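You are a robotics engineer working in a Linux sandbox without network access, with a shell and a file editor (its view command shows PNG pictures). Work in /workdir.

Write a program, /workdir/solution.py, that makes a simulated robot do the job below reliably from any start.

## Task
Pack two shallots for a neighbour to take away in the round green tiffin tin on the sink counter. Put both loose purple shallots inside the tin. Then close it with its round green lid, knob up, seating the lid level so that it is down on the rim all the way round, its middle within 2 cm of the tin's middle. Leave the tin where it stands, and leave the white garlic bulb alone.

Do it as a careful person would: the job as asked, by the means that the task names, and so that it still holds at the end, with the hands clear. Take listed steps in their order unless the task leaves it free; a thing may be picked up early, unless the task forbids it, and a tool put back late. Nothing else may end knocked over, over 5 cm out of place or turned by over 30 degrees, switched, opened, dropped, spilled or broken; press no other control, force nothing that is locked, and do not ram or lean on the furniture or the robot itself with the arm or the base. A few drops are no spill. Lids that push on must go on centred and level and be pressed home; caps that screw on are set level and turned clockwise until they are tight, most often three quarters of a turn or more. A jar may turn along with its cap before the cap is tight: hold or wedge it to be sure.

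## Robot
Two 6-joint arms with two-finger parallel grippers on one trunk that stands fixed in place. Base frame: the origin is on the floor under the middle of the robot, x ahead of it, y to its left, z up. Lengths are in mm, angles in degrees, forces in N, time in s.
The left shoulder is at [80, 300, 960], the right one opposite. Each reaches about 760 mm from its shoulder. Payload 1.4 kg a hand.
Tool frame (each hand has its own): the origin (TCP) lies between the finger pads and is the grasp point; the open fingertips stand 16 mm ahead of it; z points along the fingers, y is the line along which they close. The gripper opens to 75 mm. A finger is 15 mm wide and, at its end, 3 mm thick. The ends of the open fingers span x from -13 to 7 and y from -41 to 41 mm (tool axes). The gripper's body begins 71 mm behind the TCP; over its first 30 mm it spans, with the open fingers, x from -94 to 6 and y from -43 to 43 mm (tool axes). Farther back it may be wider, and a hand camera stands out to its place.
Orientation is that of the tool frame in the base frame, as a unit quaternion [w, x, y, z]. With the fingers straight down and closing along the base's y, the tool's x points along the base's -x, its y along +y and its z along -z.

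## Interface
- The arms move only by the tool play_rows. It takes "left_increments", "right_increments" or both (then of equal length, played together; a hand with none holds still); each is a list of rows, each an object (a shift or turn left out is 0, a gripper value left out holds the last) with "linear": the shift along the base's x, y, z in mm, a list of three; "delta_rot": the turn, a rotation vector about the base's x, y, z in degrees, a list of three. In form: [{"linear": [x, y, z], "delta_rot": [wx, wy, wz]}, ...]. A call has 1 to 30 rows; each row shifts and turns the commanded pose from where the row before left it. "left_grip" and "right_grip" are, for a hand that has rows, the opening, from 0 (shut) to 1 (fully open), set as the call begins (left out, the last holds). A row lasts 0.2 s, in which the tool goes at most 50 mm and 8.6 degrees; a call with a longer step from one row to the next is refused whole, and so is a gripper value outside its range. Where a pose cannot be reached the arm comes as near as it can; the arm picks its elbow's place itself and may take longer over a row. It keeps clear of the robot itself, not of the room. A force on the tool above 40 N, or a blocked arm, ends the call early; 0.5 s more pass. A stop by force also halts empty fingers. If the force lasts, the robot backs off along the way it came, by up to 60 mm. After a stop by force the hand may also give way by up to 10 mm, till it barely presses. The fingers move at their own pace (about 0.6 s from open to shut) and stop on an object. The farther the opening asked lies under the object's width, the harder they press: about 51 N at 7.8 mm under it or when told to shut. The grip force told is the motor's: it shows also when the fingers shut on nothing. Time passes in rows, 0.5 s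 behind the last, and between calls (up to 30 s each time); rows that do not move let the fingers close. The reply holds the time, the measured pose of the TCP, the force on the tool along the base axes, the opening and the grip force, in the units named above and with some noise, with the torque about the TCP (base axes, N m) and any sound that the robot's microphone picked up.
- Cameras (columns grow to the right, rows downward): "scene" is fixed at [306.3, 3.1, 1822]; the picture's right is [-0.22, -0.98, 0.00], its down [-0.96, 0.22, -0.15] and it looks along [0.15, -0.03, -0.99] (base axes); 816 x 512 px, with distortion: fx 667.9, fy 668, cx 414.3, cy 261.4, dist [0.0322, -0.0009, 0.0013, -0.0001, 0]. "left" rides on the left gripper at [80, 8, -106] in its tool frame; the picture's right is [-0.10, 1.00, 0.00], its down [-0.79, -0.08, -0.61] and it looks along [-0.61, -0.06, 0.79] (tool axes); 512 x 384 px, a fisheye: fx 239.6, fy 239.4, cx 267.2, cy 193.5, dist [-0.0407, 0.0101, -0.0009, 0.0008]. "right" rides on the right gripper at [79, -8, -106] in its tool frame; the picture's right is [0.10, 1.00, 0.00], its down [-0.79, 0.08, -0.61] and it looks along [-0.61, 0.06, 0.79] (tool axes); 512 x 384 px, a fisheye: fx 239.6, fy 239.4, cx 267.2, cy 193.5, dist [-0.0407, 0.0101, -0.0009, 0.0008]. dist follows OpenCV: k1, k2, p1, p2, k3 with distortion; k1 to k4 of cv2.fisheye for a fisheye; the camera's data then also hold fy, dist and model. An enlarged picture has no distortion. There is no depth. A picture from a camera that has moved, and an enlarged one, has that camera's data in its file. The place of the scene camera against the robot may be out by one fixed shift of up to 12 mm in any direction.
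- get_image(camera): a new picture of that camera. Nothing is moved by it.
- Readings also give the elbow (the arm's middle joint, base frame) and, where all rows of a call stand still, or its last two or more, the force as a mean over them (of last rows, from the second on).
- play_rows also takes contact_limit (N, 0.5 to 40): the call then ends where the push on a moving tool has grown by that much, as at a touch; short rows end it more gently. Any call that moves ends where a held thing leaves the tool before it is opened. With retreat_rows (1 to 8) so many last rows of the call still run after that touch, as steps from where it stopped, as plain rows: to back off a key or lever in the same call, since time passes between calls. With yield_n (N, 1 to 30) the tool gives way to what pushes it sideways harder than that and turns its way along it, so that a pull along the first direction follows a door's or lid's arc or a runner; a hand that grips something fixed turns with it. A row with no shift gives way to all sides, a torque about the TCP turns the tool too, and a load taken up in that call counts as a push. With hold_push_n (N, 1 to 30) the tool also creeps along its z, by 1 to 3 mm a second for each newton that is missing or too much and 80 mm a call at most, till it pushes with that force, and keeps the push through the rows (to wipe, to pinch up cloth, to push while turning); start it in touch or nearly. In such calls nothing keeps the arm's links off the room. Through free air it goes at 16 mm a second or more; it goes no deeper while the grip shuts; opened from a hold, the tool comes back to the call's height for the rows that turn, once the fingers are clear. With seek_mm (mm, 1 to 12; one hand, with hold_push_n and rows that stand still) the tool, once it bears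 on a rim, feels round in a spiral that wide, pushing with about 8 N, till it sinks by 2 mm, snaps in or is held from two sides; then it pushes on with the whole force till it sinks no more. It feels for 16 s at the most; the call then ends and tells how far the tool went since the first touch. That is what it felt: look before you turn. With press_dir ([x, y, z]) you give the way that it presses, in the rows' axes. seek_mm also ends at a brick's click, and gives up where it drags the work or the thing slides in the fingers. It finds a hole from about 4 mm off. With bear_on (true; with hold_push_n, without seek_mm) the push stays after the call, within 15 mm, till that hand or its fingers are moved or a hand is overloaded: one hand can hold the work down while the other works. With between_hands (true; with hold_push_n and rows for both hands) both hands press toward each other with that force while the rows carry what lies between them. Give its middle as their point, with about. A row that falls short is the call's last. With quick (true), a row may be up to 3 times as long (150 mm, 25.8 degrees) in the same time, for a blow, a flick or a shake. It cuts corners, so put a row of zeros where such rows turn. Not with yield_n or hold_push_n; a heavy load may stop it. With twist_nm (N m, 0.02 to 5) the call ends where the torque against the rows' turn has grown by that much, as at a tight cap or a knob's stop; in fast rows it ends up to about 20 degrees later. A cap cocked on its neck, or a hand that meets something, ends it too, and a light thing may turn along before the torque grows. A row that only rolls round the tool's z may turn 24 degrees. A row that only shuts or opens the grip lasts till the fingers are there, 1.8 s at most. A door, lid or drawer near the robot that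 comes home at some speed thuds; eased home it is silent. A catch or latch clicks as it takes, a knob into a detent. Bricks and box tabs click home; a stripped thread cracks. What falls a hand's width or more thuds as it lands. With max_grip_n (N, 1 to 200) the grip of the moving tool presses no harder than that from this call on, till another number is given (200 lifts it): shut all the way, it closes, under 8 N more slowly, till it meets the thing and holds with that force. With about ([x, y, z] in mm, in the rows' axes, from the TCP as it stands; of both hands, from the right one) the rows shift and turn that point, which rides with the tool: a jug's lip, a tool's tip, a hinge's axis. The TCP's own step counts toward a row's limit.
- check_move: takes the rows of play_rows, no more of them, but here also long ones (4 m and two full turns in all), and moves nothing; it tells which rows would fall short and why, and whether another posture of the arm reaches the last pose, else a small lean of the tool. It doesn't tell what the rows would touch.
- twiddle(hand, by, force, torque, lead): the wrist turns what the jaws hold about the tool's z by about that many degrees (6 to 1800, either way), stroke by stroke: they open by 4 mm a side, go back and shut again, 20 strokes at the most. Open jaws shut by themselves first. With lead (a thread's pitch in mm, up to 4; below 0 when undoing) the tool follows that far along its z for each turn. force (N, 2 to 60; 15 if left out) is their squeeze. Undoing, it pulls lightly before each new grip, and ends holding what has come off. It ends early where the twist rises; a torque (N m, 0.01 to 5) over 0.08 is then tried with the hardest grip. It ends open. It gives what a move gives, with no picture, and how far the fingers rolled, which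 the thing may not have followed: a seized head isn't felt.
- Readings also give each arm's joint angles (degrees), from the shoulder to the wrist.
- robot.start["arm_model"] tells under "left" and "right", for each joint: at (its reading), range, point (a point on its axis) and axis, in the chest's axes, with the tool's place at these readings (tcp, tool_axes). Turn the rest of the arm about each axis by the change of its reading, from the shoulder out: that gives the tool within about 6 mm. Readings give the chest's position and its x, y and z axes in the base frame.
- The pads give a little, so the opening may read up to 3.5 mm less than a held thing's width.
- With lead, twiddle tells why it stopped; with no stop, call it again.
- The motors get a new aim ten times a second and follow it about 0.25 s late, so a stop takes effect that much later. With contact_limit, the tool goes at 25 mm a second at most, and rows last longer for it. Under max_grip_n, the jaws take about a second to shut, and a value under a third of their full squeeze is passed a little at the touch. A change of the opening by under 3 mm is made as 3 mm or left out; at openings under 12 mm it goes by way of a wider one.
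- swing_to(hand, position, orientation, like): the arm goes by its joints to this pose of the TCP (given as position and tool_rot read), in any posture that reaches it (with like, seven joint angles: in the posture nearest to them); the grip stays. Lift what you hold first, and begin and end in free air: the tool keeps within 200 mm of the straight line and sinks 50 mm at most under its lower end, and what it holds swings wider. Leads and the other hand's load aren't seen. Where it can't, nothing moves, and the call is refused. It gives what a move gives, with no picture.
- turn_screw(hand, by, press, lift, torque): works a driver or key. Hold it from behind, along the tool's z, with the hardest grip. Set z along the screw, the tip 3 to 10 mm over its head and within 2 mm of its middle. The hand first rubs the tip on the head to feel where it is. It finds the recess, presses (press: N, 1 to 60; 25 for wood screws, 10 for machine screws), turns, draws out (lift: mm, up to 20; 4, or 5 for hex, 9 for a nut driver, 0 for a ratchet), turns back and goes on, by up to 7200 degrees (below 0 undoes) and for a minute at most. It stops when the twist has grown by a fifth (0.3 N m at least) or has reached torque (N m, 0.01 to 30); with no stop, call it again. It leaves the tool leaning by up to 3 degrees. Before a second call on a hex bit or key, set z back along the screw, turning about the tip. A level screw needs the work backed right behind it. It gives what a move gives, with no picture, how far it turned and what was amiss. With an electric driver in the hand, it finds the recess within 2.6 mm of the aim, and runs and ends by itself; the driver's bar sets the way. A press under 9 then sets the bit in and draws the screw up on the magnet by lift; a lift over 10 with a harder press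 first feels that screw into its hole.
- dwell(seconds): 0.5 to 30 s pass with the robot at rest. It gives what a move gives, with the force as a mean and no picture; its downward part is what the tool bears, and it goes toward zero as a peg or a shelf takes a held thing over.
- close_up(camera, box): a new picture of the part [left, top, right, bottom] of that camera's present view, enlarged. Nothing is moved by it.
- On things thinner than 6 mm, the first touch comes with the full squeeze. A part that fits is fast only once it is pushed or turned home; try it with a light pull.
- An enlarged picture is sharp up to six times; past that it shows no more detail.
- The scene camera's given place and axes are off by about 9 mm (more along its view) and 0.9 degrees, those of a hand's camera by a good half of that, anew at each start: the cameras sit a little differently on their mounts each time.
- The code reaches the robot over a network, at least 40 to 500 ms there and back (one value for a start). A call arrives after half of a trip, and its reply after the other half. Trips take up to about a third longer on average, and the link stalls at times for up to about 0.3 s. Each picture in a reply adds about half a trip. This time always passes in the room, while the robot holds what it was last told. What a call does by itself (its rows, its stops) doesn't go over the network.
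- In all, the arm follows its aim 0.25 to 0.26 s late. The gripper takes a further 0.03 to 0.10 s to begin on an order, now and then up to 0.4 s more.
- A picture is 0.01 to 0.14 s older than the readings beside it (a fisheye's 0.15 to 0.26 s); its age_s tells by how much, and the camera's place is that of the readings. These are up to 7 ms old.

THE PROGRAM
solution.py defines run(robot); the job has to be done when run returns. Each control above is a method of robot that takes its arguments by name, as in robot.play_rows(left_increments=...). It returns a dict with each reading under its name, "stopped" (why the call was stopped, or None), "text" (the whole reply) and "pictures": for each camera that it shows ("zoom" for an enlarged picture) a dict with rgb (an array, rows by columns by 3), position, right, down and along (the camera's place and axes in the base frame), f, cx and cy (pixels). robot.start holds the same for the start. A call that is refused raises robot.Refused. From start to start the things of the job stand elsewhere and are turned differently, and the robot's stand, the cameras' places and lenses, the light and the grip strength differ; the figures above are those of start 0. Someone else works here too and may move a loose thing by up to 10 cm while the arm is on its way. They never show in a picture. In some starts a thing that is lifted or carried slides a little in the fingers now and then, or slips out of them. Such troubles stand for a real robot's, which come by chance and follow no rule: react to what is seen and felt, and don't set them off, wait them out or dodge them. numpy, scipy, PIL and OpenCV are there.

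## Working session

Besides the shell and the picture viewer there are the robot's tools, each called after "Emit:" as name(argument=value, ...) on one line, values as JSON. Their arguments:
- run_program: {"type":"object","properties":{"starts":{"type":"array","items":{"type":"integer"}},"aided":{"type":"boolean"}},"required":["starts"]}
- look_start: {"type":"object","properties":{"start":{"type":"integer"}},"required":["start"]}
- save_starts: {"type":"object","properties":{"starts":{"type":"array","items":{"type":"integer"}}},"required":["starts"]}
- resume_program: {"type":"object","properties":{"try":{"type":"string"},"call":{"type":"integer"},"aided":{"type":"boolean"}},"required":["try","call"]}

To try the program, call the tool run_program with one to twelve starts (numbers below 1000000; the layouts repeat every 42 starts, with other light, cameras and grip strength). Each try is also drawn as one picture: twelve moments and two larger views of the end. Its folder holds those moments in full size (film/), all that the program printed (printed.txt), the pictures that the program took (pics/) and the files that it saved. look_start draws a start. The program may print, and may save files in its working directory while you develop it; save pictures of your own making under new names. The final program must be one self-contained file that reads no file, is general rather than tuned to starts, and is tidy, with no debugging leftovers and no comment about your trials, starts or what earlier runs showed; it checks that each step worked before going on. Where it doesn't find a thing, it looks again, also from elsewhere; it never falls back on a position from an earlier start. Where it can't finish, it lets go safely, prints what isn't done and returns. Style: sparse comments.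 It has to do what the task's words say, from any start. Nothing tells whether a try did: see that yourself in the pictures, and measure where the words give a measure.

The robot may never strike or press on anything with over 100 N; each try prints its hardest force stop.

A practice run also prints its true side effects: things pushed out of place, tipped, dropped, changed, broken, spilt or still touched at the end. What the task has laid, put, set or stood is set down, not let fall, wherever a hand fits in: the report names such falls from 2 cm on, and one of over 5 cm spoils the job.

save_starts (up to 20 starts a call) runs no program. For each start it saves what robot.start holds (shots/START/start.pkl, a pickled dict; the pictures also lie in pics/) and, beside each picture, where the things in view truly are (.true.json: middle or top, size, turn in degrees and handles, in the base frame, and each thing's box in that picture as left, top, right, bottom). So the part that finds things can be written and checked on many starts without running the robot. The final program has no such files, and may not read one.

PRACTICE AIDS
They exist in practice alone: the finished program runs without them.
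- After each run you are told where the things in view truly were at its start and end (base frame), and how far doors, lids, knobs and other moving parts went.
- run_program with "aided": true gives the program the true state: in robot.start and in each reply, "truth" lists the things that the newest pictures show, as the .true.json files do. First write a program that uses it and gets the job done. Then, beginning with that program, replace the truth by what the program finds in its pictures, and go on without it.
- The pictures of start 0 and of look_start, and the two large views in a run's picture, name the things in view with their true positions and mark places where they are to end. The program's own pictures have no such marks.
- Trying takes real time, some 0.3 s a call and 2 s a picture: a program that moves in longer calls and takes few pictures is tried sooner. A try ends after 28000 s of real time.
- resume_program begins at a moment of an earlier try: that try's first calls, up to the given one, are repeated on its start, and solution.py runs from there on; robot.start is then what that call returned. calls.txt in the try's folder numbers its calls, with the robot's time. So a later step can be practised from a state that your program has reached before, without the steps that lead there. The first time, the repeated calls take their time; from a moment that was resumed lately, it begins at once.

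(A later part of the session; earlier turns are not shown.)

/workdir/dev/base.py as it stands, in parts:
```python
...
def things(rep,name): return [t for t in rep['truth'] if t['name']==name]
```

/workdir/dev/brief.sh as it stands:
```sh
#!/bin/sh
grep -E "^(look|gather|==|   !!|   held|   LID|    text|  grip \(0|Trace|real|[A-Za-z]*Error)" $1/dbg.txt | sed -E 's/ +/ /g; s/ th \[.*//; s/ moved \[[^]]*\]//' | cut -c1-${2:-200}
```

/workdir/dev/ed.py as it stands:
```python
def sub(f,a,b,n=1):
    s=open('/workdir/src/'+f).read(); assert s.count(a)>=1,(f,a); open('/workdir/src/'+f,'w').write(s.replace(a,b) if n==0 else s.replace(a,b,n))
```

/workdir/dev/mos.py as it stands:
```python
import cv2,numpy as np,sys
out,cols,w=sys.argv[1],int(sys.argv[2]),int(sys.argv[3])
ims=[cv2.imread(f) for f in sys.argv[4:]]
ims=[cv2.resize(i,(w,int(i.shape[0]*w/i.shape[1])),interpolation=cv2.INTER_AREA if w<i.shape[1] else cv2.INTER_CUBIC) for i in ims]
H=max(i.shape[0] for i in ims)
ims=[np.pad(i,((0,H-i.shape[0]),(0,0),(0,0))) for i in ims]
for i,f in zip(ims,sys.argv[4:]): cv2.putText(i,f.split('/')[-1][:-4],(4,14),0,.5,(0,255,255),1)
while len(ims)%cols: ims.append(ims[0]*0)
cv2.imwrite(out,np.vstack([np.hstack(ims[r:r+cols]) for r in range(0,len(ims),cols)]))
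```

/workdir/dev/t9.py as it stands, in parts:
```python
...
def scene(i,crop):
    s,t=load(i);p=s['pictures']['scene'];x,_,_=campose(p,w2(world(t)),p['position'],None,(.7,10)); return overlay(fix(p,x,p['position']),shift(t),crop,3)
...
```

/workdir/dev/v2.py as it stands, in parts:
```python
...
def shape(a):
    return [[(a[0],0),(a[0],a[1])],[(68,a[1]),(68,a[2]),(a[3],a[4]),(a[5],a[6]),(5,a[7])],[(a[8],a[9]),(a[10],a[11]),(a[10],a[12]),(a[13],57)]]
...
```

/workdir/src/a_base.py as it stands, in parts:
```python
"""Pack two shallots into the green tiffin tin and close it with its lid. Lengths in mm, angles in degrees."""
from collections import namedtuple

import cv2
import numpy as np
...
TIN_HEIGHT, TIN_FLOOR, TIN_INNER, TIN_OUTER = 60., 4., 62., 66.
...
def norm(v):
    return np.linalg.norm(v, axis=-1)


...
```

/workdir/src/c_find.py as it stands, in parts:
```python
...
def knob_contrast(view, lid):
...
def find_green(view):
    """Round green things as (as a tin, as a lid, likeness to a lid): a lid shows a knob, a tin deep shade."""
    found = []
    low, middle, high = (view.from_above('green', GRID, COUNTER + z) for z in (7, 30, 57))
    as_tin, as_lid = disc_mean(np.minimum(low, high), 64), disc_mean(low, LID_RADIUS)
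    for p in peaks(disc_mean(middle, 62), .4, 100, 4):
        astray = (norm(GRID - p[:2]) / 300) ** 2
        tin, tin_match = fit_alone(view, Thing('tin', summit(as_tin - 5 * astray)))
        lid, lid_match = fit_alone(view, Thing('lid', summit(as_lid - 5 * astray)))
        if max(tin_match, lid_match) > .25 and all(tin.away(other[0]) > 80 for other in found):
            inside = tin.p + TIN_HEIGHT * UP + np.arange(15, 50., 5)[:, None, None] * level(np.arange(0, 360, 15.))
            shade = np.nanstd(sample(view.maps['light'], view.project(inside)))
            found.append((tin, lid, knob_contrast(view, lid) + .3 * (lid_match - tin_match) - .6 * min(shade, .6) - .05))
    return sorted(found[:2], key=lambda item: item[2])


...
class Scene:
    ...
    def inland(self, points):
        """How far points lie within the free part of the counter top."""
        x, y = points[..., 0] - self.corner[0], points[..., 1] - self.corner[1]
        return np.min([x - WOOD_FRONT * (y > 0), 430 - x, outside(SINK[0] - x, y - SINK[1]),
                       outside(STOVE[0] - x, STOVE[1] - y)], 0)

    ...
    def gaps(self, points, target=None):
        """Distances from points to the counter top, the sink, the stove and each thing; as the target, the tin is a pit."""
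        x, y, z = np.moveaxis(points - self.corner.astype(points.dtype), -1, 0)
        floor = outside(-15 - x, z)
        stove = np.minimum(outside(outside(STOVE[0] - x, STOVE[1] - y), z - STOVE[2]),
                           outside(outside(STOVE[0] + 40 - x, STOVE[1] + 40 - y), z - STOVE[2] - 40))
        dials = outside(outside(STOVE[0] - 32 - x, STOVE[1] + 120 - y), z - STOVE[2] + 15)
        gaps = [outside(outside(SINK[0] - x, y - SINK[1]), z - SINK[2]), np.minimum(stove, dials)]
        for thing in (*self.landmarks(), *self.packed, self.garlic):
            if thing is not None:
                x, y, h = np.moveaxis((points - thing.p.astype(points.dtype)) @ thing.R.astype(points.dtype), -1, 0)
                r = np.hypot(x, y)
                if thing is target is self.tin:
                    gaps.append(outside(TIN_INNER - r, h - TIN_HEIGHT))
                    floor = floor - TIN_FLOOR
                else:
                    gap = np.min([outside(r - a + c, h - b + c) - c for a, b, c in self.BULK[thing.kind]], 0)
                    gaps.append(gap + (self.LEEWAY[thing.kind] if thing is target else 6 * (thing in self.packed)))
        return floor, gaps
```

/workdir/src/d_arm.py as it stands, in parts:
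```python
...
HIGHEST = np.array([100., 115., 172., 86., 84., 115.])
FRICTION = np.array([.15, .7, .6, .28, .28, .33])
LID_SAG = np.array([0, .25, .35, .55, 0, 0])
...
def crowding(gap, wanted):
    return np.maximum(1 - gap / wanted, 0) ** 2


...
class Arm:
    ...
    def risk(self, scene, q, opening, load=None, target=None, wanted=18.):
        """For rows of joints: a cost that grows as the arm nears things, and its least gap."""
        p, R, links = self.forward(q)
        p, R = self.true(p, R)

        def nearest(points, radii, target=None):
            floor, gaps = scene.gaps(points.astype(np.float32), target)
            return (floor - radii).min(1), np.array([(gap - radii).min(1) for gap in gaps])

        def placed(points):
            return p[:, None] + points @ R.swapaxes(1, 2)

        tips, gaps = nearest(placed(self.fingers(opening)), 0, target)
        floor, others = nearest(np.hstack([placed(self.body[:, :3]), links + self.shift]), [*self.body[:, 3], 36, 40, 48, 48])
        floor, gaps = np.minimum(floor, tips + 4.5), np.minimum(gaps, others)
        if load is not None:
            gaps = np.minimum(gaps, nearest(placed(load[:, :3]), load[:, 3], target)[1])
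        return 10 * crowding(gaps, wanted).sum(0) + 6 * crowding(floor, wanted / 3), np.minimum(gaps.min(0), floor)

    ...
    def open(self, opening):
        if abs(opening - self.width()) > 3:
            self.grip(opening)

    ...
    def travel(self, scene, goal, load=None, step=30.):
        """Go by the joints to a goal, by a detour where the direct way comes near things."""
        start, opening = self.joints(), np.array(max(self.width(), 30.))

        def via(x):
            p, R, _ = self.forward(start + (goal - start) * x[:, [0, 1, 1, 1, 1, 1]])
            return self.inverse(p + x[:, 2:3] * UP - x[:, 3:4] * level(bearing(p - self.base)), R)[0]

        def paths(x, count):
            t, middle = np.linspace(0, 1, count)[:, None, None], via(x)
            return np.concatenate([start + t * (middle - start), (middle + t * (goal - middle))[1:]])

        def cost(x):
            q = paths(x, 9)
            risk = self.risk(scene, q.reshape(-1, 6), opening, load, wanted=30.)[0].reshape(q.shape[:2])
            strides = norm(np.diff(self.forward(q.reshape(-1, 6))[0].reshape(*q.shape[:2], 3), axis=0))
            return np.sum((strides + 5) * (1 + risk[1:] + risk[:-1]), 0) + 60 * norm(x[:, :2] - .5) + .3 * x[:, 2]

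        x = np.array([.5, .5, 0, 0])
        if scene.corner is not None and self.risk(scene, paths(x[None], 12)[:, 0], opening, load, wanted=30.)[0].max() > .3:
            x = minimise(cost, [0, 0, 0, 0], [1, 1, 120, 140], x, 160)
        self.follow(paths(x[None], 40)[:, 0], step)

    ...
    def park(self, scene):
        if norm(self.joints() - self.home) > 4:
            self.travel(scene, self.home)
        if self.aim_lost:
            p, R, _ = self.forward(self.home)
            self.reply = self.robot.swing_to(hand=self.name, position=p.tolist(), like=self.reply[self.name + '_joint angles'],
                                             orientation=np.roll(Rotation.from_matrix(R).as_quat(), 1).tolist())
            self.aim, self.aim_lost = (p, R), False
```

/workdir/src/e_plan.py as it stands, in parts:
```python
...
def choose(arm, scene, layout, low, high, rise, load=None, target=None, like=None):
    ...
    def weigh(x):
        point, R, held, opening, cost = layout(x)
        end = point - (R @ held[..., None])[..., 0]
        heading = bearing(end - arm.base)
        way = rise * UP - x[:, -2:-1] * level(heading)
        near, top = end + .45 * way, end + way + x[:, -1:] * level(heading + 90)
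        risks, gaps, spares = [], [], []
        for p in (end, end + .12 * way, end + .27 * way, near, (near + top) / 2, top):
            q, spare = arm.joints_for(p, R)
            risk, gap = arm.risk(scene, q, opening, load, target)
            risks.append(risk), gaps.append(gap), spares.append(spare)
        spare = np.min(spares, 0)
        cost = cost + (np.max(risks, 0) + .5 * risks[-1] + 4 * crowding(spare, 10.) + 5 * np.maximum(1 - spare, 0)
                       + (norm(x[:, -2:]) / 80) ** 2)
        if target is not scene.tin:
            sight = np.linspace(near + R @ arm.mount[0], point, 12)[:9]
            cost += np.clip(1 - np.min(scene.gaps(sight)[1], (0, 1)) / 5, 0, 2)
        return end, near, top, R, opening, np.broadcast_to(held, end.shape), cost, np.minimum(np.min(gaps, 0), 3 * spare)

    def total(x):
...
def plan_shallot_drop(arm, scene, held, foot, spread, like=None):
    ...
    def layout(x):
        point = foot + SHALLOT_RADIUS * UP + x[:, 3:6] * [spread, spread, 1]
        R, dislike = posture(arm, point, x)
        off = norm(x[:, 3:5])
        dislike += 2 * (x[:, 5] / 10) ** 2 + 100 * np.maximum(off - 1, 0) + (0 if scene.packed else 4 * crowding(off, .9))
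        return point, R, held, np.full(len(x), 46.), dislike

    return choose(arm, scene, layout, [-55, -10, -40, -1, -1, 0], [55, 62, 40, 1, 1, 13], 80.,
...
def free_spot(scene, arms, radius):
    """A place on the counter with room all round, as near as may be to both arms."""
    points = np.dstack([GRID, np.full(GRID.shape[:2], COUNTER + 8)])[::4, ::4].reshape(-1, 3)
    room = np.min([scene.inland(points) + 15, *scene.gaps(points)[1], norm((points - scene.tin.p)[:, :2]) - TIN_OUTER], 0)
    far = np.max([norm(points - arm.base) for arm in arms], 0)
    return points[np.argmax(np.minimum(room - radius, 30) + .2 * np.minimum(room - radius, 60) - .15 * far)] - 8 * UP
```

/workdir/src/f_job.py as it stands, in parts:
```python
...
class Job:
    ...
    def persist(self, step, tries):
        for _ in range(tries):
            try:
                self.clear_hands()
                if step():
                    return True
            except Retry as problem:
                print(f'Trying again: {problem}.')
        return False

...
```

```bash
cd /workdir; python3 - <<'E'
exec(open('/workdir/dev/ed.py').read())
sub('c_find.py','''            found.append((tin, lid, knob_contrast(view, lid) + .3 * (lid_match - tin_match) - .6 * min(shade, .6) - .05))
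''','''            likeness = knob_contrast(view, lid) + .3 * (lid_match - tin_match) - .6 * min(shade, .6) - .05
            found.append((tin, lid, likeness))
''')
sub('c_find.py','''"""Distances from points to the counter top, the sink, the stove and each thing; as the target, the tin is a pit."""''',
'''"""Distances from points to the counter top, and to the sink, stove and things. A target tin is a pit."""''')
sub('d_arm.py','''        floor, others = nearest(np.hstack([placed(self.body[:, :3]), links + self.shift]), [*self.body[:, 3], 36, 40, 48, 48])
''','''        spheres = np.hstack([placed(self.body[:, :3]), links + self.shift])
        floor, others = nearest(spheres, [*self.body[:, 3], *LINK_RADII])
''')
sub('d_arm.py','''FRICTION = np''','''LINK_RADII = (36, 40, 48, 48)
FRICTION = np''')
sub('d_arm.py','''        def cost(x):
            q = paths(x, 9)
            risk = self.risk(scene, q.reshape(-1, 6), opening, load, wanted=30.)[0].reshape(q.shape[:2])
            strides''','''        def risks(q):
            return self.risk(scene, q.reshape(-1, 6), opening, load, wanted=30.)[0].reshape(q.shape[:2])

        def cost(x):
            q = paths(x, 9)
            risk = risks(q)
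            strides''')
sub('d_arm.py','''self.risk(scene, paths(x[None], 12)[:, 0], opening, load, wanted=30.)[0].max() > .3:''','''risks(paths(x[None], 12)).max() > .3:''')
sub('d_arm.py','''            self.reply = self.robot.swing_to(hand=self.name, position=p.tolist(), like=self.reply[self.name + '_joint angles'],
                                             orientation=np.roll(Rotation.from_matrix(R).as_quat(), 1).tolist())
            self.aim, self.aim_lost = (p, R), False
''','''            quaternion = np.roll(Rotation.from_matrix(R).as_quat(), 1)
            with suppress(self.robot.Refused):
                self.reply = self.robot.swing_to(hand=self.name, position=p.tolist(), orientation=quaternion.tolist(),
                                                 like=self.reply[self.name + '_joint angles'])
                self.aim, self.aim_lost = (p, R), False
''')
sub('a_base.py','from collections import namedtuple\n','from collections import namedtuple\nfrom contextlib import suppress\n')
sub('e_plan.py','''        return end, near, top, R, opening, np.broadcast_to(held, end.shape), cost, np.minimum(np.min(gaps, 0), 3 * spare)
''','''        gap = np.minimum(np.min(gaps, 0), 3 * spare)
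        return end, near, top, R, opening, np.broadcast_to(held, end.shape), cost, gap
''')
sub('e_plan.py','''        dislike += 2 * (x[:, 5] / 10) ** 2 + 100 * np.maximum(off - 1, 0) + (0 if scene.packed else 4 * crowding(off, .9))
''','''        dislike += 2 * (x[:, 5] / 10) ** 2 + 100 * np.maximum(off - 1, 0)
        dislike += 0 if scene.packed else 4 * crowding(off, .9)
''')
sub('e_plan.py','''    room = np.min([scene.inland(points) + 15, *scene.gaps(points)[1], norm((points - scene.tin.p)[:, :2]) - TIN_OUTER], 0)
''','''    from_tin = norm((points - scene.tin.p)[:, :2]) - TIN_OUTER
    room = np.min([scene.inland(points) + 15, *scene.gaps(points)[1], from_tin], 0)
''')
sub('f_job.py','except Retry as problem:','except (Retry, self.robot.Refused, ValueError, cv2.error) as problem:')
E
awk 'length>120{print FILENAME": "FNR": "length}' src/*.py; sh dev/build.sh; python3 -m pyflakes solution.py 2>&1 | head; sh dev/build.sh debug; python3 -c "
print(sorted({0,1,2,6,8,9,10,11,14,15,16}|set(range(21,31))|{32,33,34,35,37,38,39,40,41}))"
```

```text
1294 solution.py
python3.13: No module named pyflakes
1379 solution.py
[0, 1, 2, 6, 8, 9, 10, 11, 14, 15, 16, 21, 22, 23, 24, 25, 26, 27, 28, 29, 30, 32, 33, 34, 35, 37, 38, 39, 40, 41]
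```

Emit:
run_program(starts=[126,127,128,132,134,135,136,137,140,141,142,147], aided=true)

```text
start 126: the program ran to its end; ended at 198 s after 97 calls; force stops 0; side effects: none; picture: runs/013_start126/film.png
truly, at the start (base frame, mm): shallot middle [634.0, 95.0, 880.0], turned 75.0 degrees; tiffin top [561.0, -110.0, 864.0], turned 62.0 degrees; shallot middle [508.0, -247.0, 881.0], turned 38.0 degrees; tiffin lid middle [482.0, 104.0, 888.0], turned -179.0 degrees; tiffin tin middle [561.0, -110.0, 890.0], turned 62.0 degrees; right stove knob middle [564.0, 303.0, 932.0], turned to -0.0 degrees (shut 0.0, open 160.0); garlic bulb middle [750.0, -20.0, 884.0], turned -90.0 degrees
truly, at the end (base frame, mm): shallot middle [582.0, -107.0, 884.0], turned 66.0 degrees; tiffin top [561.0, -110.0, 864.0], turned 62.0 degrees; shallot middle [555.0, -106.0, 885.0], turned 50.0 degrees; tiffin lid middle [560.0, -111.0, 943.0], turned 157.0 degrees; tiffin tin middle [561.0, -110.0, 890.0], turned 62.0 degrees; right stove knob middle [564.0, 303.0, 932.0], turned to -0.0 degrees (shut 0.0, open 160.0)
truly, parts that move: right stove knob turns from 0 (shut) to 160 (open) degrees: -0 at the start, -0 to -0 on the way, -0 at the end; left stove knob turns from 0 (shut) to 160 (open) degrees: -0 at the start, -0 to -0 on the way, -0 at the end
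Done: both shallots are in the tin and the lid is seated.

start 127: the program ran to its end; ended at 214 s after 93 calls; force stops 0; side effects: none; picture: runs/013_start127/film.png
truly, at the start (base frame, mm): shallot middle [669.0, 88.0, 880.0], turned -63.0 degrees; tiffin top [483.0, -41.0, 864.0], turned 77.0 degrees; shallot middle [512.0, -161.0, 881.0], turned 164.0 degrees; tiffin lid middle [496.0, 169.0, 888.0], turned 21.0 degrees; tiffin tin middle [483.0, -41.0, 890.0], turned 77.0 degrees; right stove knob middle [564.0, 353.0, 932.0], turned to -0.0 degrees (shut 0.0, open 160.0); garlic bulb middle [750.0, 30.0, 884.0], turned -90.0 degrees
truly, at the end (base frame, mm): tiffin lid middle [484.0, -42.0, 943.0], turned 6.0 degrees; tiffin tin middle [483.0, -41.0, 890.0], turned 77.0 degrees; right stove knob middle [564.0, 353.0, 932.0], turned to -0.0 degrees (shut 0.0, open 160.0)
truly, parts that move: right stove knob turns from 0 (shut) to 160 (open) degrees: -0 at the start, -0 to -0 on the way, -0 at the end; left stove knob turns from 0 (shut) to 160 (open) degrees: -0 at the start, -0 to -0 on the way, -0 at the end
Done: both shallots are in the tin and the lid is seated.

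start 128: the program ran to its end; ended at 270 s after 129 calls; force stops 0; side effects: none; picture: runs/013_start128/film.png
truly, at the start (base frame, mm): shallot middle [543.0, -34.0, 880.0], turned -99.0 degrees; tiffin top [440.0, 0.0, 864.0], turned -90.0 degrees; shallot middle [454.0, -183.0, 881.0], turned 146.0 degrees; tiffin lid middle [448.0, 149.0, 888.0], turned 103.0 degrees; tiffin tin middle [440.0, 0.0, 890.0], turned -90.0 degrees; garlic bulb middle [700.0, 30.0, 884.0], turned -90.0 degrees
truly, at the end (base frame, mm): tiffin lid middle [441.0, 0.0, 943.0], turned 84.0 degrees; tiffin tin middle [440.0, 0.0, 890.0], turned -90.0 degrees; right stove knob middle [514.0, 353.0, 932.0], turned to -0.0 degrees (shut 0.0, open 160.0)
truly, parts that move: right stove knob turns from 0 (shut) to 160 (open) degrees: -0 at the start, -0 to -0 on the way, -0 at the end; left stove knob turns from 0 (shut) to 160 (open) degrees: -0 at the start, -0 to -0 on the way, -0 at the end
Done: both shallots are in the tin and the lid is seated.

start 132: the program ran to its end; ended at 227 s after 95 calls; force stops 0; side effects: none; picture: runs/013_start132/film.png
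truly, at the start (base frame, mm): shallot middle [652.0, 70.0, 880.0], turned -171.0 degrees; tiffin top [594.0, -62.0, 864.0], turned 96.0 degrees; shallot middle [457.0, -164.0, 881.0], turned -81.0 degrees; tiffin lid middle [487.0, 90.0, 888.0], turned -90.0 degrees; tiffin tin middle [594.0, -62.0, 890.0], turned 96.0 degrees; right stove knob middle [564.0, 303.0, 932.0], turned to -0.0 degrees (shut 0.0, open 160.0); left stove knob middle [550.0, 703.0, 932.0], turned to -0.0 degrees (shut 0.0, open 160.0); right counter curtain fold middle [411.0, -288.0, 435.0], slid to 0.0 (shut 0.0, open 410.0)
truly, at the end (base frame, mm): shallot middle [615.0, -74.0, 884.0], turned -166.0 degrees; tiffin top [594.0, -62.0, 864.0], turned 96.0 degrees; shallot middle [609.0, -34.0, 885.0], turned -28.0 degrees; tiffin lid middle [596.0, -63.0, 943.0], turned -108.0 degrees; tiffin tin middle [594.0, -62.0, 890.0], turned 96.0 degrees; right stove knob middle [564.0, 303.0, 932.0], turned to -0.0 degrees (shut 0.0, open 160.0)
truly, parts that move: right stove knob turns from 0 (shut) to 160 (open) degrees: -0 at the start, -0 to -0 on the way, -0 at the end; left stove knob turns from 0 (shut) to 160 (open) degrees: -0 at the start, -0 to -0 on the way, -0 at the end; right counter curtain fold slides from 0 (shut) to 410 (open) mm: 0 at the start, 0 to 0 on the way, 0 at the end
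Done: both shallots are in the tin and the lid is seated.

start 134: the program ran to its end; ended at 225 s after 94 calls; force stops 0; side effects: none; picture: runs/013_start134/film.png
truly, at the start (base frame, mm): shallot middle [650.0, -4.0, 880.0], turned 94.0 degrees; tiffin top [525.0, -58.0, 864.0], turned 5.0 degrees; shallot middle [496.0, -185.0, 881.0], turned -35.0 degrees; tiffin lid middle [533.0, 103.0, 888.0], turned -178.0 degrees; tiffin tin middle [525.0, -58.0, 890.0], turned 5.0 degrees; right stove knob middle [614.0, 303.0, 932.0], turned to -0.0 degrees (shut 0.0, open 160.0)
truly, at the end (base frame, mm): shallot middle [544.0, -72.0, 884.0], turned 77.0 degrees; tiffin top [525.0, -58.0, 864.0], turned 5.0 degrees; shallot middle [528.0, -35.0, 885.0], turned 37.0 degrees; tiffin lid middle [526.0, -58.0, 943.0], turned 170.0 degrees; tiffin tin middle [525.0, -58.0, 890.0], turned 5.0 degrees; right stove knob middle [614.0, 303.0, 932.0], turned to -0.0 degrees (shut 0.0, open 160.0)
truly, parts that move: right stove knob turns from 0 (shut) to 160 (open) degrees: -0 at the start, -0 to -0 on the way, -0 at the end; left stove knob turns from 0 (shut) to 160 (open) degrees: -0 at the start, -0 to -0 on the way, -0 at the end
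Done: both shallots are in the tin and the lid is seated.

start 135: the program ran to its end; ended at 247 s after 107 calls; force stops 0; side effects: none; picture: runs/013_start135/film.png
truly, at the start (base frame, mm): shallot middle [566.0, 100.0, 880.0], turned 156.0 degrees; tiffin top [490.0, -23.0, 864.0], turned 106.0 degrees; shallot middle [447.0, -174.0, 881.0], turned -140.0 degrees; tiffin lid middle [438.0, 157.0, 888.0], turned 6.0 degrees; tiffin tin middle [490.0, -23.0, 890.0], turned 106.0 degrees; garlic bulb middle [700.0, 30.0, 884.0], turned -90.0 degrees
truly, at the end (base frame, mm): tiffin lid middle [491.0, -21.0, 943.0], turned -8.0 degrees; tiffin tin middle [490.0, -23.0, 890.0], turned 106.0 degrees
truly, parts that move: right stove knob turns from 0 (shut) to 160 (open) degrees: -0 at the start, -0 to -0 on the way, -0 at the end; left stove knob turns from 0 (shut) to 160 (open) degrees: -0 at the start, -0 to -0 on the way, -0 at the end
Trying again: the lid is not where it was.
Done: both shallots are in the tin and the lid is seated.

start 136: the program ran to its end; ended at 217 s after 93 calls; force stops 0; side effects: none; picture: runs/013_start136/film.png
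truly, at the start (base frame, mm): shallot middle [600.0, 83.0, 880.0], turned 42.0 degrees; tiffin top [498.0, 61.0, 864.0], turned -91.0 degrees; shallot middle [418.0, -64.0, 881.0], turned 141.0 degrees; tiffin lid middle [448.0, 220.0, 888.0], turned -97.0 degrees; tiffin tin middle [498.0, 61.0, 890.0], turned -91.0 degrees; right stove knob middle [514.0, 403.0, 932.0], turned to -0.0 degrees (shut 0.0, open 160.0)
truly, at the end (base frame, mm): tiffin lid middle [496.0, 60.0, 943.0], turned -114.0 degrees; tiffin tin middle [494.0, 60.0, 890.0], turned -91.0 degrees; right stove knob middle [514.0, 403.0, 932.0], turned to -0.0 degrees (shut 0.0, open 160.0)
truly, parts that move: right stove knob turns from 0 (shut) to 160 (open) degrees: -0 at the start, -0 to -0 on the way, -0 at the end; left stove knob turns from 0 (shut) to 160 (open) degrees: -0 at the start, -0 to -0 on the way, -0 at the end
Done: both shallots are in the tin and the lid is seated.

start 137: the program ran to its end; ended at 271 s after 113 calls; force stops 0; side effects: none; picture: runs/013_start137/film.png
truly, at the start (base frame, mm): shallot middle [647.0, 88.0, 880.0], turned 145.0 degrees; tiffin top [584.0, -40.0, 864.0], turned 85.0 degrees; shallot middle [503.0, -148.0, 881.0], turned 7.0 degrees; tiffin lid middle [526.0, 169.0, 888.0], turned 12.0 degrees; tiffin tin middle [584.0, -40.0, 890.0], turned 85.0 degrees; right stove knob middle [564.0, 353.0, 932.0], turned to -0.0 degrees (shut 0.0, open 160.0); garlic bulb middle [750.0, 30.0, 884.0], turned -90.0 degrees
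truly, at the end (base frame, mm): shallot middle [602.0, -56.0, 884.0], turned 115.0 degrees; tiffin top [585.0, -40.0, 864.0], turned 85.0 degrees; shallot middle [605.0, -23.0, 885.0], turned 75.0 degrees; tiffin lid middle [586.0, -41.0, 943.0], turned -3.0 degrees; tiffin tin middle [585.0, -40.0, 890.0], turned 85.0 degrees; right stove knob middle [564.0, 353.0, 932.0], turned to -0.0 degrees (shut 0.0, open 160.0)
truly, parts that move: right stove knob turns from 0 (shut) to 160 (open) degrees: -0 at the start, -0 to -0 on the way, -0 at the end; left stove knob turns from 0 (shut) to 160 (open) degrees: -0 at the start, -0 to -0 on the way, -0 at the end
Done: both shallots are in the tin and the lid is seated.

start 140: the program ran to its end; ended at 216 s after 92 calls; force stops 0; side effects: none; picture: runs/013_start140/film.png
truly, at the start (base frame, mm): shallot middle [557.0, 62.0, 880.0], turned -119.0 degrees; tiffin top [435.0, -55.0, 864.0], turned 64.0 degrees; shallot middle [410.0, -207.0, 881.0], turned -152.0 degrees; tiffin lid middle [444.0, 148.0, 888.0], turned 95.0 degrees; tiffin tin middle [435.0, -55.0, 890.0], turned 64.0 degrees; garlic bulb middle [700.0, 30.0, 884.0], turned -90.0 degrees
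truly, at the end (base frame, mm): tiffin lid middle [435.0, -56.0, 943.0], turned 74.0 degrees; tiffin tin middle [435.0, -55.0, 890.0], turned 64.0 degrees; right stove knob middle [514.0, 353.0, 932.0], turned to -0.0 degrees (shut 0.0, open 160.0)
truly, parts that move: right stove knob turns from 0 (shut) to 160 (open) degrees: -0 at the start, -0 to -0 on the way, -0 at the end; left stove knob turns from 0 (shut) to 160 (open) degrees: -0 at the start, -0 to -0 on the way, -0 at the end; right counter curtain fold slides from 0 (shut) to 410 (open) mm: 0 at the start, 0 to 0 on the way, 0 at the end
Done: both shallots are in the tin and the lid is seated.

start 141: the program ran to its end; ended at 209 s after 96 calls; force stops 0; side effects: none; picture: runs/013_start141/film.png
truly, at the start (base frame, mm): shallot middle [634.0, 94.0, 880.0], turned -54.0 degrees; tiffin top [524.0, -38.0, 864.0], turned -89.0 degrees; shallot middle [474.0, -249.0, 881.0], turned -85.0 degrees; tiffin lid middle [488.0, 167.0, 888.0], turned -11.0 degrees; tiffin tin middle [524.0, -38.0, 890.0], turned -89.0 degrees; right stove knob middle [564.0, 353.0, 932.0], turned to -0.0 degrees (shut 0.0, open 160.0); garlic bulb middle [750.0, 30.0, 884.0], turned -90.0 degrees
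truly, at the end (base frame, mm): tiffin lid middle [525.0, -38.0, 943.0], turned -28.0 degrees; tiffin tin middle [524.0, -38.0, 890.0], turned -89.0 degrees; right stove knob middle [564.0, 353.0, 932.0], turned to -0.0 degrees (shut 0.0, open 160.0)
truly, parts that move: right stove knob turns from 0 (shut) to 160 (open) degrees: -0 at the start, -0 to -0 on the way, -0 at the end; left stove knob turns from 0 (shut) to 160 (open) degrees: -0 at the start, -0 to -0 on the way, -0 at the end; right counter curtain fold slides from 0 (shut) to 410 (open) mm: 0 at the start, 0 to 0 on the way, 0 at the end
Done: both shallots are in the tin and the lid is seated.

start 142: the program ran to its end; ended at 233 s after 114 calls; force stops 0; side effects: none; picture: runs/013_start142/film.png
truly, at the start (base frame, mm): shallot middle [683.0, 47.0, 880.0], turned -111.0 degrees; tiffin top [529.0, -57.0, 864.0], turned 89.0 degrees; shallot middle [507.0, -259.0, 881.0], turned -73.0 degrees; tiffin lid middle [487.0, 140.0, 888.0], turned -90.0 degrees; tiffin tin middle [529.0, -57.0, 890.0], turned 89.0 degrees; right stove knob middle [564.0, 353.0, 932.0], turned to -0.0 degrees (shut 0.0, open 160.0); garlic bulb middle [750.0, 30.0, 884.0], turned -90.0 degrees
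truly, at the end (base frame, mm): shallot middle [552.0, -72.0, 884.0], turned -151.0 degrees; tiffin top [529.0, -57.0, 864.0], turned 89.0 degrees; shallot middle [526.0, -41.0, 885.0], turned -81.0 degrees; tiffin lid middle [527.0, -59.0, 943.0], turned -108.0 degrees; tiffin tin middle [529.0, -57.0, 890.0], turned 89.0 degrees; right stove knob middle [564.0, 353.0, 932.0], turned to -0.0 degrees (shut 0.0, open 160.0)
truly, parts that move: right stove knob turns from 0 (shut) to 160 (open) degrees: -0 at the start, -0 to -0 on the way, -0 at the end; left stove knob turns from 0 (shut) to 160 (open) degrees: -0 at the start, -0 to -0 on the way, -0 at the end; sink tap lever turns from 0 (shut) to 80 (open) degrees: -0 at the start, -0 to -0 on the way, -0 at the end
Done: both shallots are in the tin and the lid is seated.

start 147: the program ran to its end; ended at 305 s after 127 calls; force stops 0; side effects: none; picture: runs/013_start147/film.png
truly, at the start (base frame, mm): shallot middle [595.0, 113.0, 880.0], turned 100.0 degrees; tiffin top [538.0, -19.0, 864.0], turned 6.0 degrees; shallot middle [467.0, -135.0, 881.0], turned 165.0 degrees; tiffin lid middle [487.0, 140.0, 888.0], turned -90.0 degrees; tiffin tin middle [538.0, -19.0, 890.0], turned 6.0 degrees; right stove knob middle [564.0, 353.0, 932.0], turned to -0.0 degrees (shut 0.0, open 160.0); garlic bulb middle [750.0, 30.0, 884.0], turned -90.0 degrees
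truly, at the end (base frame, mm): tiffin lid middle [539.0, -19.0, 943.0], turned -113.0 degrees; tiffin tin middle [538.0, -19.0, 890.0], turned 6.0 degrees; right stove knob middle [564.0, 353.0, 932.0], turned to -0.0 degrees (shut 0.0, open 160.0)
truly, parts that move: right stove knob turns from 0 (shut) to 160 (open) degrees: -0 at the start, -0 to -0 on the way, -0 at the end; left stove knob turns from 0 (shut) to 160 (open) degrees: -0 at the start, -0 to -0 on the way, -0 at the end
Trying again: the lid is not where it was.
Done: both shallots are in the tin and the lid is seated.
```

```bash
cd /workdir; cat > dev/sum.py <<'E'
import re,sys,ast,numpy as np
np.set_printoptions(suppress=True,precision=1)
for d in sys.argv[1:]:
    L=open(d+'/dbg.txt').read().split('\n'); ev=[]; last={}
    for k,l in enumerate(L):
        if l.startswith('  grip (0,'): ev.append('g%s'%re.search(r' w (\S+)',l).group(1))
        elif l.startswith('== '): ev.append(l[3]+l.split()[2][0] if l.split()[2] in('True','False') else '!'+' '.join(l.split()[2:])[-34:])
        elif l.startswith('   LID'): ev.append('L%s'%re.search(r'gap (\S+)',l).group(1))
        elif l.startswith('   held'): ev.append('h')
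        elif l.startswith('   truth'):
            for n,c,t in ast.literal_eval(l[9:]):
                if n in('fin tin','ic bulb'):
                    if n in last and np.hypot(*(np.array(c)-last[n])[:2])>1.5: ev.append('<%s %s>'%(n,(np.array(c)-last[n])[:2]))
                    last[n]=np.array(c)
    print(d.split('start')[1],re.sub(r'(h )+',lambda m:'h%d '%(len(m.group(0))//2),' '.join(ev)))
E
python3 dev/sum.py runs/013_start* runs/012_start*
```

```text
126 g29.2 fF g28.6 fF fT g38.9 h6 cF L0.2 L-0.1 cT
127 g29.4 fF g27.5 fF fT g38.9 h5 cF L0.1 L0.6 cT
128 g30.4 fF g32.2 fF fT g38.8 h5 cF L-7.7 L-7.8 L-4.9 g38.1 h5 cF L1.5 L0.2 cT
132 g29.8 fF g33.4 fF fT g38.9 h5 cF L0.4 L1.0 cT
134 g30.0 fF g31.6 fF fT g38.8 h5 cF L-0.7 L0.1 cT
135 g27.2 fF g31.1 fF fT !the lid is not where it was g39.0 h7 cF L0.1 L-0.2 cT
136 g29.3 fF g26.5 <fin tin [-4. -1.]> fF fT g38.9 h5 cF L-0.2 L1.3 cT
137 g28.9 fF g28.4 fF fT g38.9 h5 cF L-0.2 L0.5 cT
140 g30.7 fF g28.6 fF fT g38.9 h5 cF L2.2 L1.7 cT
141 g30.1 fF g33.7 fF fT g38.9 h6 cF L1.5 L1.4 cT
142 g28.9 fF g31.4 fF fT g38.9 h7 cF L-0.4 L-0.2 cT
147 g28.1 fF !the lid is not where it was g29.6 fF fT g38.9 h6 cF L1.5 L1.2 cT
12 g30.4 fF g31.0 fF fT g39.0 h5 cF L0.6 L0.3 cT
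13 g30.2 fF g29.6 fF fT g38.9 h6 cF L1.2 L0.0 cT
17 g29.0 fF g31.1 fF fT g38.8 h5 cF L-0.6 L3.4 L-3.4 L-2.9 g37.8 h1 <fin tin [-4.  1.]> h4 cF L-0.1 L0.6 cT
18 g30.7 fF g28.1 fF fT g38.9 h7 cF L0.9 L0.6 cT
19 g33.5 fF g29.2 fF fT g38.7 h6 cF L0.3 L-0.0 cT
20 g31.0 fF g26.7 fF fT g38.9 h6 cF L-0.4 L-0.1 cT
3 g28.8 fF g30.6 fF g31.2 fF fT g39.0 h5 cF L-0.4 L-0.8 cT
31 g28.5 fF g28.2 fF fT g38.8 h5 cF L1.5 L0.5 cT
36 g29.0 fF g28.1 fF fT g38.9 h5 cF L0.0 L1.1 cT
4 g28.2 fF g30.8 fF fT !the lid is not where it was g38.9 h5 cF L-0.3 L0.4 cT
5 g29.5 fF g28.4 fF fT g38.9 h5 cF L-0.4 L0.1 cT
7 g31.6 fF g29.3 fF fT g38.9 h1 !anded pose is now the measured one L-52.0 L-53.6 L-53.7 g39.1 h5 cF L1.6 L1.8 cT
```

```bash
cd /workdir; python3 dev/lidlog.py runs/013_start128 | cut -c1-170; sh dev/brief.sh runs/013_start128 | grep -A3 "close False" | cut -c1-200; grep -A3 "^gather v20" runs/013_start128/dbg.txt | cut -c1-250; echo; awk '/== fill False/{n++} n==1' runs/013_start136/dbg.txt | grep -v "^   truth" | sed -E 's/ +/ /g' | cut -c1-190; d=runs/013_start128; python3 dev/mos.py /tmp/m.jpg 2 800 $d/v20_* $d/v21_* $d/v22_* $d/v23_*
```

```text
## runs/013_start128
v19 held [ 1.   0.3 54.1] 0.6 gap 0.2 true [ 1.   0.  54.5] tilt 0 err [ 0.   0.3 -0.4] ['tin:0.50/0.82', 'lid:0.50/0.67']
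== close False
v21 LID-tin [ 8.8 -6.6 41.5] 4.9 gap -7.7 true [ 1.   0.  54.5] tilt 0 err [  7.8  -6.6 -13. ] ['tin:0.81/0.84', 'lid:0.27/0.59']
v22 LID-tin [ 5.2 -4.6 41.6] 4.7 gap -7.8 true [ 1.   0.  54.5] tilt 0 err [  4.2  -4.6 -12.9] ['tin:0.44/0.88', 'lid:0.21/0.64']
v23 LID-tin [ 4.9 -5.3 45.7] 3.6 gap -4.9 true [ 1.   0.  54.5] tilt 0 err [ 3.9 -5.3 -8.8] ['tin:0.39/0.63', 'lid:0.37/0.35']
v27 held [-0.3  0.6 63.3] 0.2 gap 9.0 true [ 0.   1.  64.5] tilt 0 err [-0.3 -0.4 -1.2] ['tin:0.41/0.76', 'lid:0.52/0.61']
v28 held [ 0.8 -0.1 54.4] 0.1 gap 0.0 true [ 1.   0.  55.5] tilt 0 err [-0.2 -0.1 -1.1] ['tin:0.43/0.77', 'lid:0.48/0.59']
== close False
v30 LID-tin [ 0.1  1.2 54.8] 1.1 gap 1.5 true [ 1.   0.  54.5] tilt 0 err [-0.9  1.2  0.3] ['tin:0.53/0.81', 'lid:0.63/0.65']
v31 LID-tin [ 0.9 -0.1 54.2] 0.5 gap 0.2 true [ 1.   0.  54.5] tilt 0 err [-0.1 -0.1 -0.3] ['tin:0.22/0.70', 'lid:0.70/0.69']
== close True
== close False
gather v20 corner [388.5 80.5 860. ] ('tin', [455, 19, 860]) ('lid', [458, 12, 860]) ('garlic', [722, 42, 860]) packed []
look v21 left dx [ 1.6 -1. -0.9] dr [ 0.3 1.3 -0.2] z 1.3 -> shift [11.6 9.1 10.6] twist [ 1.4 -2.9 -0.7] tin:0.81/0.84 lid:0.27/0.59
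 LID-tin [ 8.8 -6.6 41.5] tilt 4.9 gap -7.7
--
== close False
gather v29 corner [388.5 80.5 860. ] ('tin', [457, 15, 860]) ('lid', [450, 18, 860]) ('garlic', [722, 42, 860]) packed []
look v30 left dx [ 0.8 -1.5 -2.2] dr [-0. 0.3 0.1] z 0.3 -> shift [ 9.7 9. 13.8] twist [ 1.2 -3.9 -0.1] tin:0.53/0.81 lid:0.63/0.65
 LID-tin [ 0.1 1.2 54.8] tilt 1.1 gap 1.5
gather v20 corner [388.5  80.5 860. ] ('tin', [455, 19, 860]) ('lid', [458, 12, 860]) ('garlic', [722, 42, 860]) packed []
   truth [('shallot', [432.0, -8.0, 884.0], 0), ('shallot', [457.0, 13.0, 885.0], 0), ('fin lid', [441.0, 0.0, 943.0], 0), ('fin tin', [440.0, 0.0, 890.0], 0)]
  travel left t 201.9 at [376.4  69.9 995.6] dq [-0.3 -0.   0.5  0.8  0.4 -0.3] w 74.9
look v21 left dx [ 1.6 -1.  -0.9] dr [ 0.3  1.3 -0.2] z 1.3 -> shift [11.6  9.1 10.6] twist [ 1.4 -2.9 -0.7] tin:0.81/0.84 lid:0.27/0.59 th [[-1.7, 1.3], [1.1, -1.2]]

== fill False
 grip (75.0,) w 75.0 0.1 at [513.3 55.2 971. ] F [6.3, -3.1, 1.5]
 travel left t 90.8 at [ 292.7 445.5 1009.4] dq [-0.2 -0.8 -0.2 -0.2 0.4 -0.5] w 75.0
gather v7 corner [376.5 97. 860. ] ('tin', [501, 45, 860]) ('lid', [452, 203, 860]) ('shallot', [604, 64, 860]) ('garlic', [704, 58, 860]) packed [[526.0, 32.0]]
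 plan left cost 1.0 gap 15.2 [ 6.6 11.7 -6.1 -0.3 0. 4.9 27.1 2. ] end [488.1 47.4 893.2]
 plan right cost 3.0 gap 13.1 [ 38.8 39.6 -7.5 0.2 0.5 6.9 39.2 -28.9] end [507.1 62.5 893.6]
 plan left cost 6.3 gap 4.6 [ 8.7 26.3 -25. 0.5 67.2 37.1 -31.3] end [600.3 65.1 883.8]
 plan right cost 26.0 gap -2.6 [ 20.1 53.4 27.7 1. 63.2 49.6 -16.1] end [600.3 56.1 886.1]
 travel left t 101.4 at [555. 50.2 966.8] dq [-0.1 0. -0.6 0.1 0.1 -0.2] w 75.0
look v8 left dx [0.1 2.4 1.1] dr [-0.6 -0.3 0.5] z 0.4 -> shift [ 2.8 -12.7 -4.4] twist [-0.4 1.5 3.1] tin:0.61/1.00 lid:0.35/1.00 shallot:0.26/0.50 th [[0.3, -1.3], [0.6, -0.6], [-0.9, 1.1]
 plan left cost 6.1 gap 4.5 [ 8.7 26.3 -25. 0.5 67.2 37.1 -31.3] end [599.4 66.2 883.7]
 grip (67.18101246517799,) w 69.0 0.0 at [556.5 52. 967.5] F [-4.8, 2.6, -1.5]
 glide t 106.3 to [584.1 72.8 919.7] err [-0.5 -0.5 -0.9] [ 0.2 -0.1 0.1] F [-11.2, 3.2, -1.4] w 69.0 3 calls 1
look v9 left dx [-0.2 -1.4 -0.5] dr [-0.1 0.1 -0.1] z 0.4 -> shift [ 2.6 -14.2 -4.8] twist [-0.6 1.7 2.9] tin:0.50/0.98 lid:0.22/0.95 shallot:0.00/0.00 th [[0.5, 0.9], [-0.2, 1.0], [0.0, 0.0
 plan left cost 6.1 gap 4.5 [ 8.7 26.3 -25. 0.5 67.2 37.1 -31.3] end [599.4 66.2 883.7]
 glide t 108.6 to [588.7 70.8 908.9] err [-0.4 -0.3 -0.1] [0.1 0.2 0. ] F [-3.7, 1.2, 0.0] w 69.0 3 calls 1
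 glide t 110.7 to [599.4 66.2 883.7] err [0.9 0.6 0.5] [-0.1 0.1 -0.2] F [-5.9, 2.1, -0.3] w 69.0 2 calls 1
 grip (0, 18.0) w 26.5 14.5 at [602. 66.7 882.3] F [-2.4, 0.0, 0.3]
 glide t 118.0 to [584.1 72.8 919.7] err [-0.8 0.2 0. ] [ 0. -0.1 0.4] F [4.0, -0.1, -1.1] w 26.5 calls 1
 glide t 120.3 to [552.9 52.2 963.7] err [-2.7 2.6 -5.9] [0.7 1.1 0.2] F [-0.6, 0.2, -2.1] w 26.5 calls 1
 plan left cost 0.9 gap 15.5 [ -2.2 10.5 -3.4 -0.3 0.1 4.2 32.3 -10.4] end [489.7 50.8 893.7]
 travel left t 124.7 at [456.4 56.2 977.1] dq [-0.1 -0.2 -0.4 0.1 -0.3 0. ] w 26.5
look v10 left dx [4.6 2.6 1.3] dr [ 0.6 0.2 -0.6] z 0.7 -> shift [ 7.2 -11.6 -3.5] twist [0. 1.8 2.3] tin:0.73/0.79 lid:0.55/0.96 th [[-2.5, -0.8], [1.0, -0.0]]
 plan left cost 0.8 gap 15.6 [ -2.2 10.5 -3.4 -0.3 0.1 4.2 32.3 -10.4] end [487.2 50. 893.7]
 glide t 126.7 to [454.1 57.3 973.7] err [ 1.7 -1.2 2.6] [-0.3 -0.6 0.3] F [4.8, -2.5, 2.1] w 26.5 4 calls 1
 glide t 129.6 to [474.7 57.4 929.7] err [ 1. -0.9 3.4] [-0.5 -0.5 -0.1] F [1.7, -2.0, 2.1] w 26.5 3 calls 1
 glide t 132.3 to [487.2 50. 893.7] err [-1.6 -1.1 1.8] [-0.2 -0.2 -0. ] F [-0.2, 1.1, 1.9] w 26.5 calls 1
 grip (46.0,) w 46.5 0.0 at [485. 49.7 892.2] F [-6.0, 3.4, -1.5]
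 glide t 136.2 to [474.7 57.4 929.7] err [-3.6 3.1 -6.7] [0.9 1.3 0.1] F [2.4, -1.5, -0.8] w 46.5 calls 1
 glide t 138.5 to [454.1 57.3 973.7] err [-3.2 1.7 -5.4] [ 0.8 1.1 -0. ] F [1.6, -1.0, -0.6] w 46.5 calls 1
```

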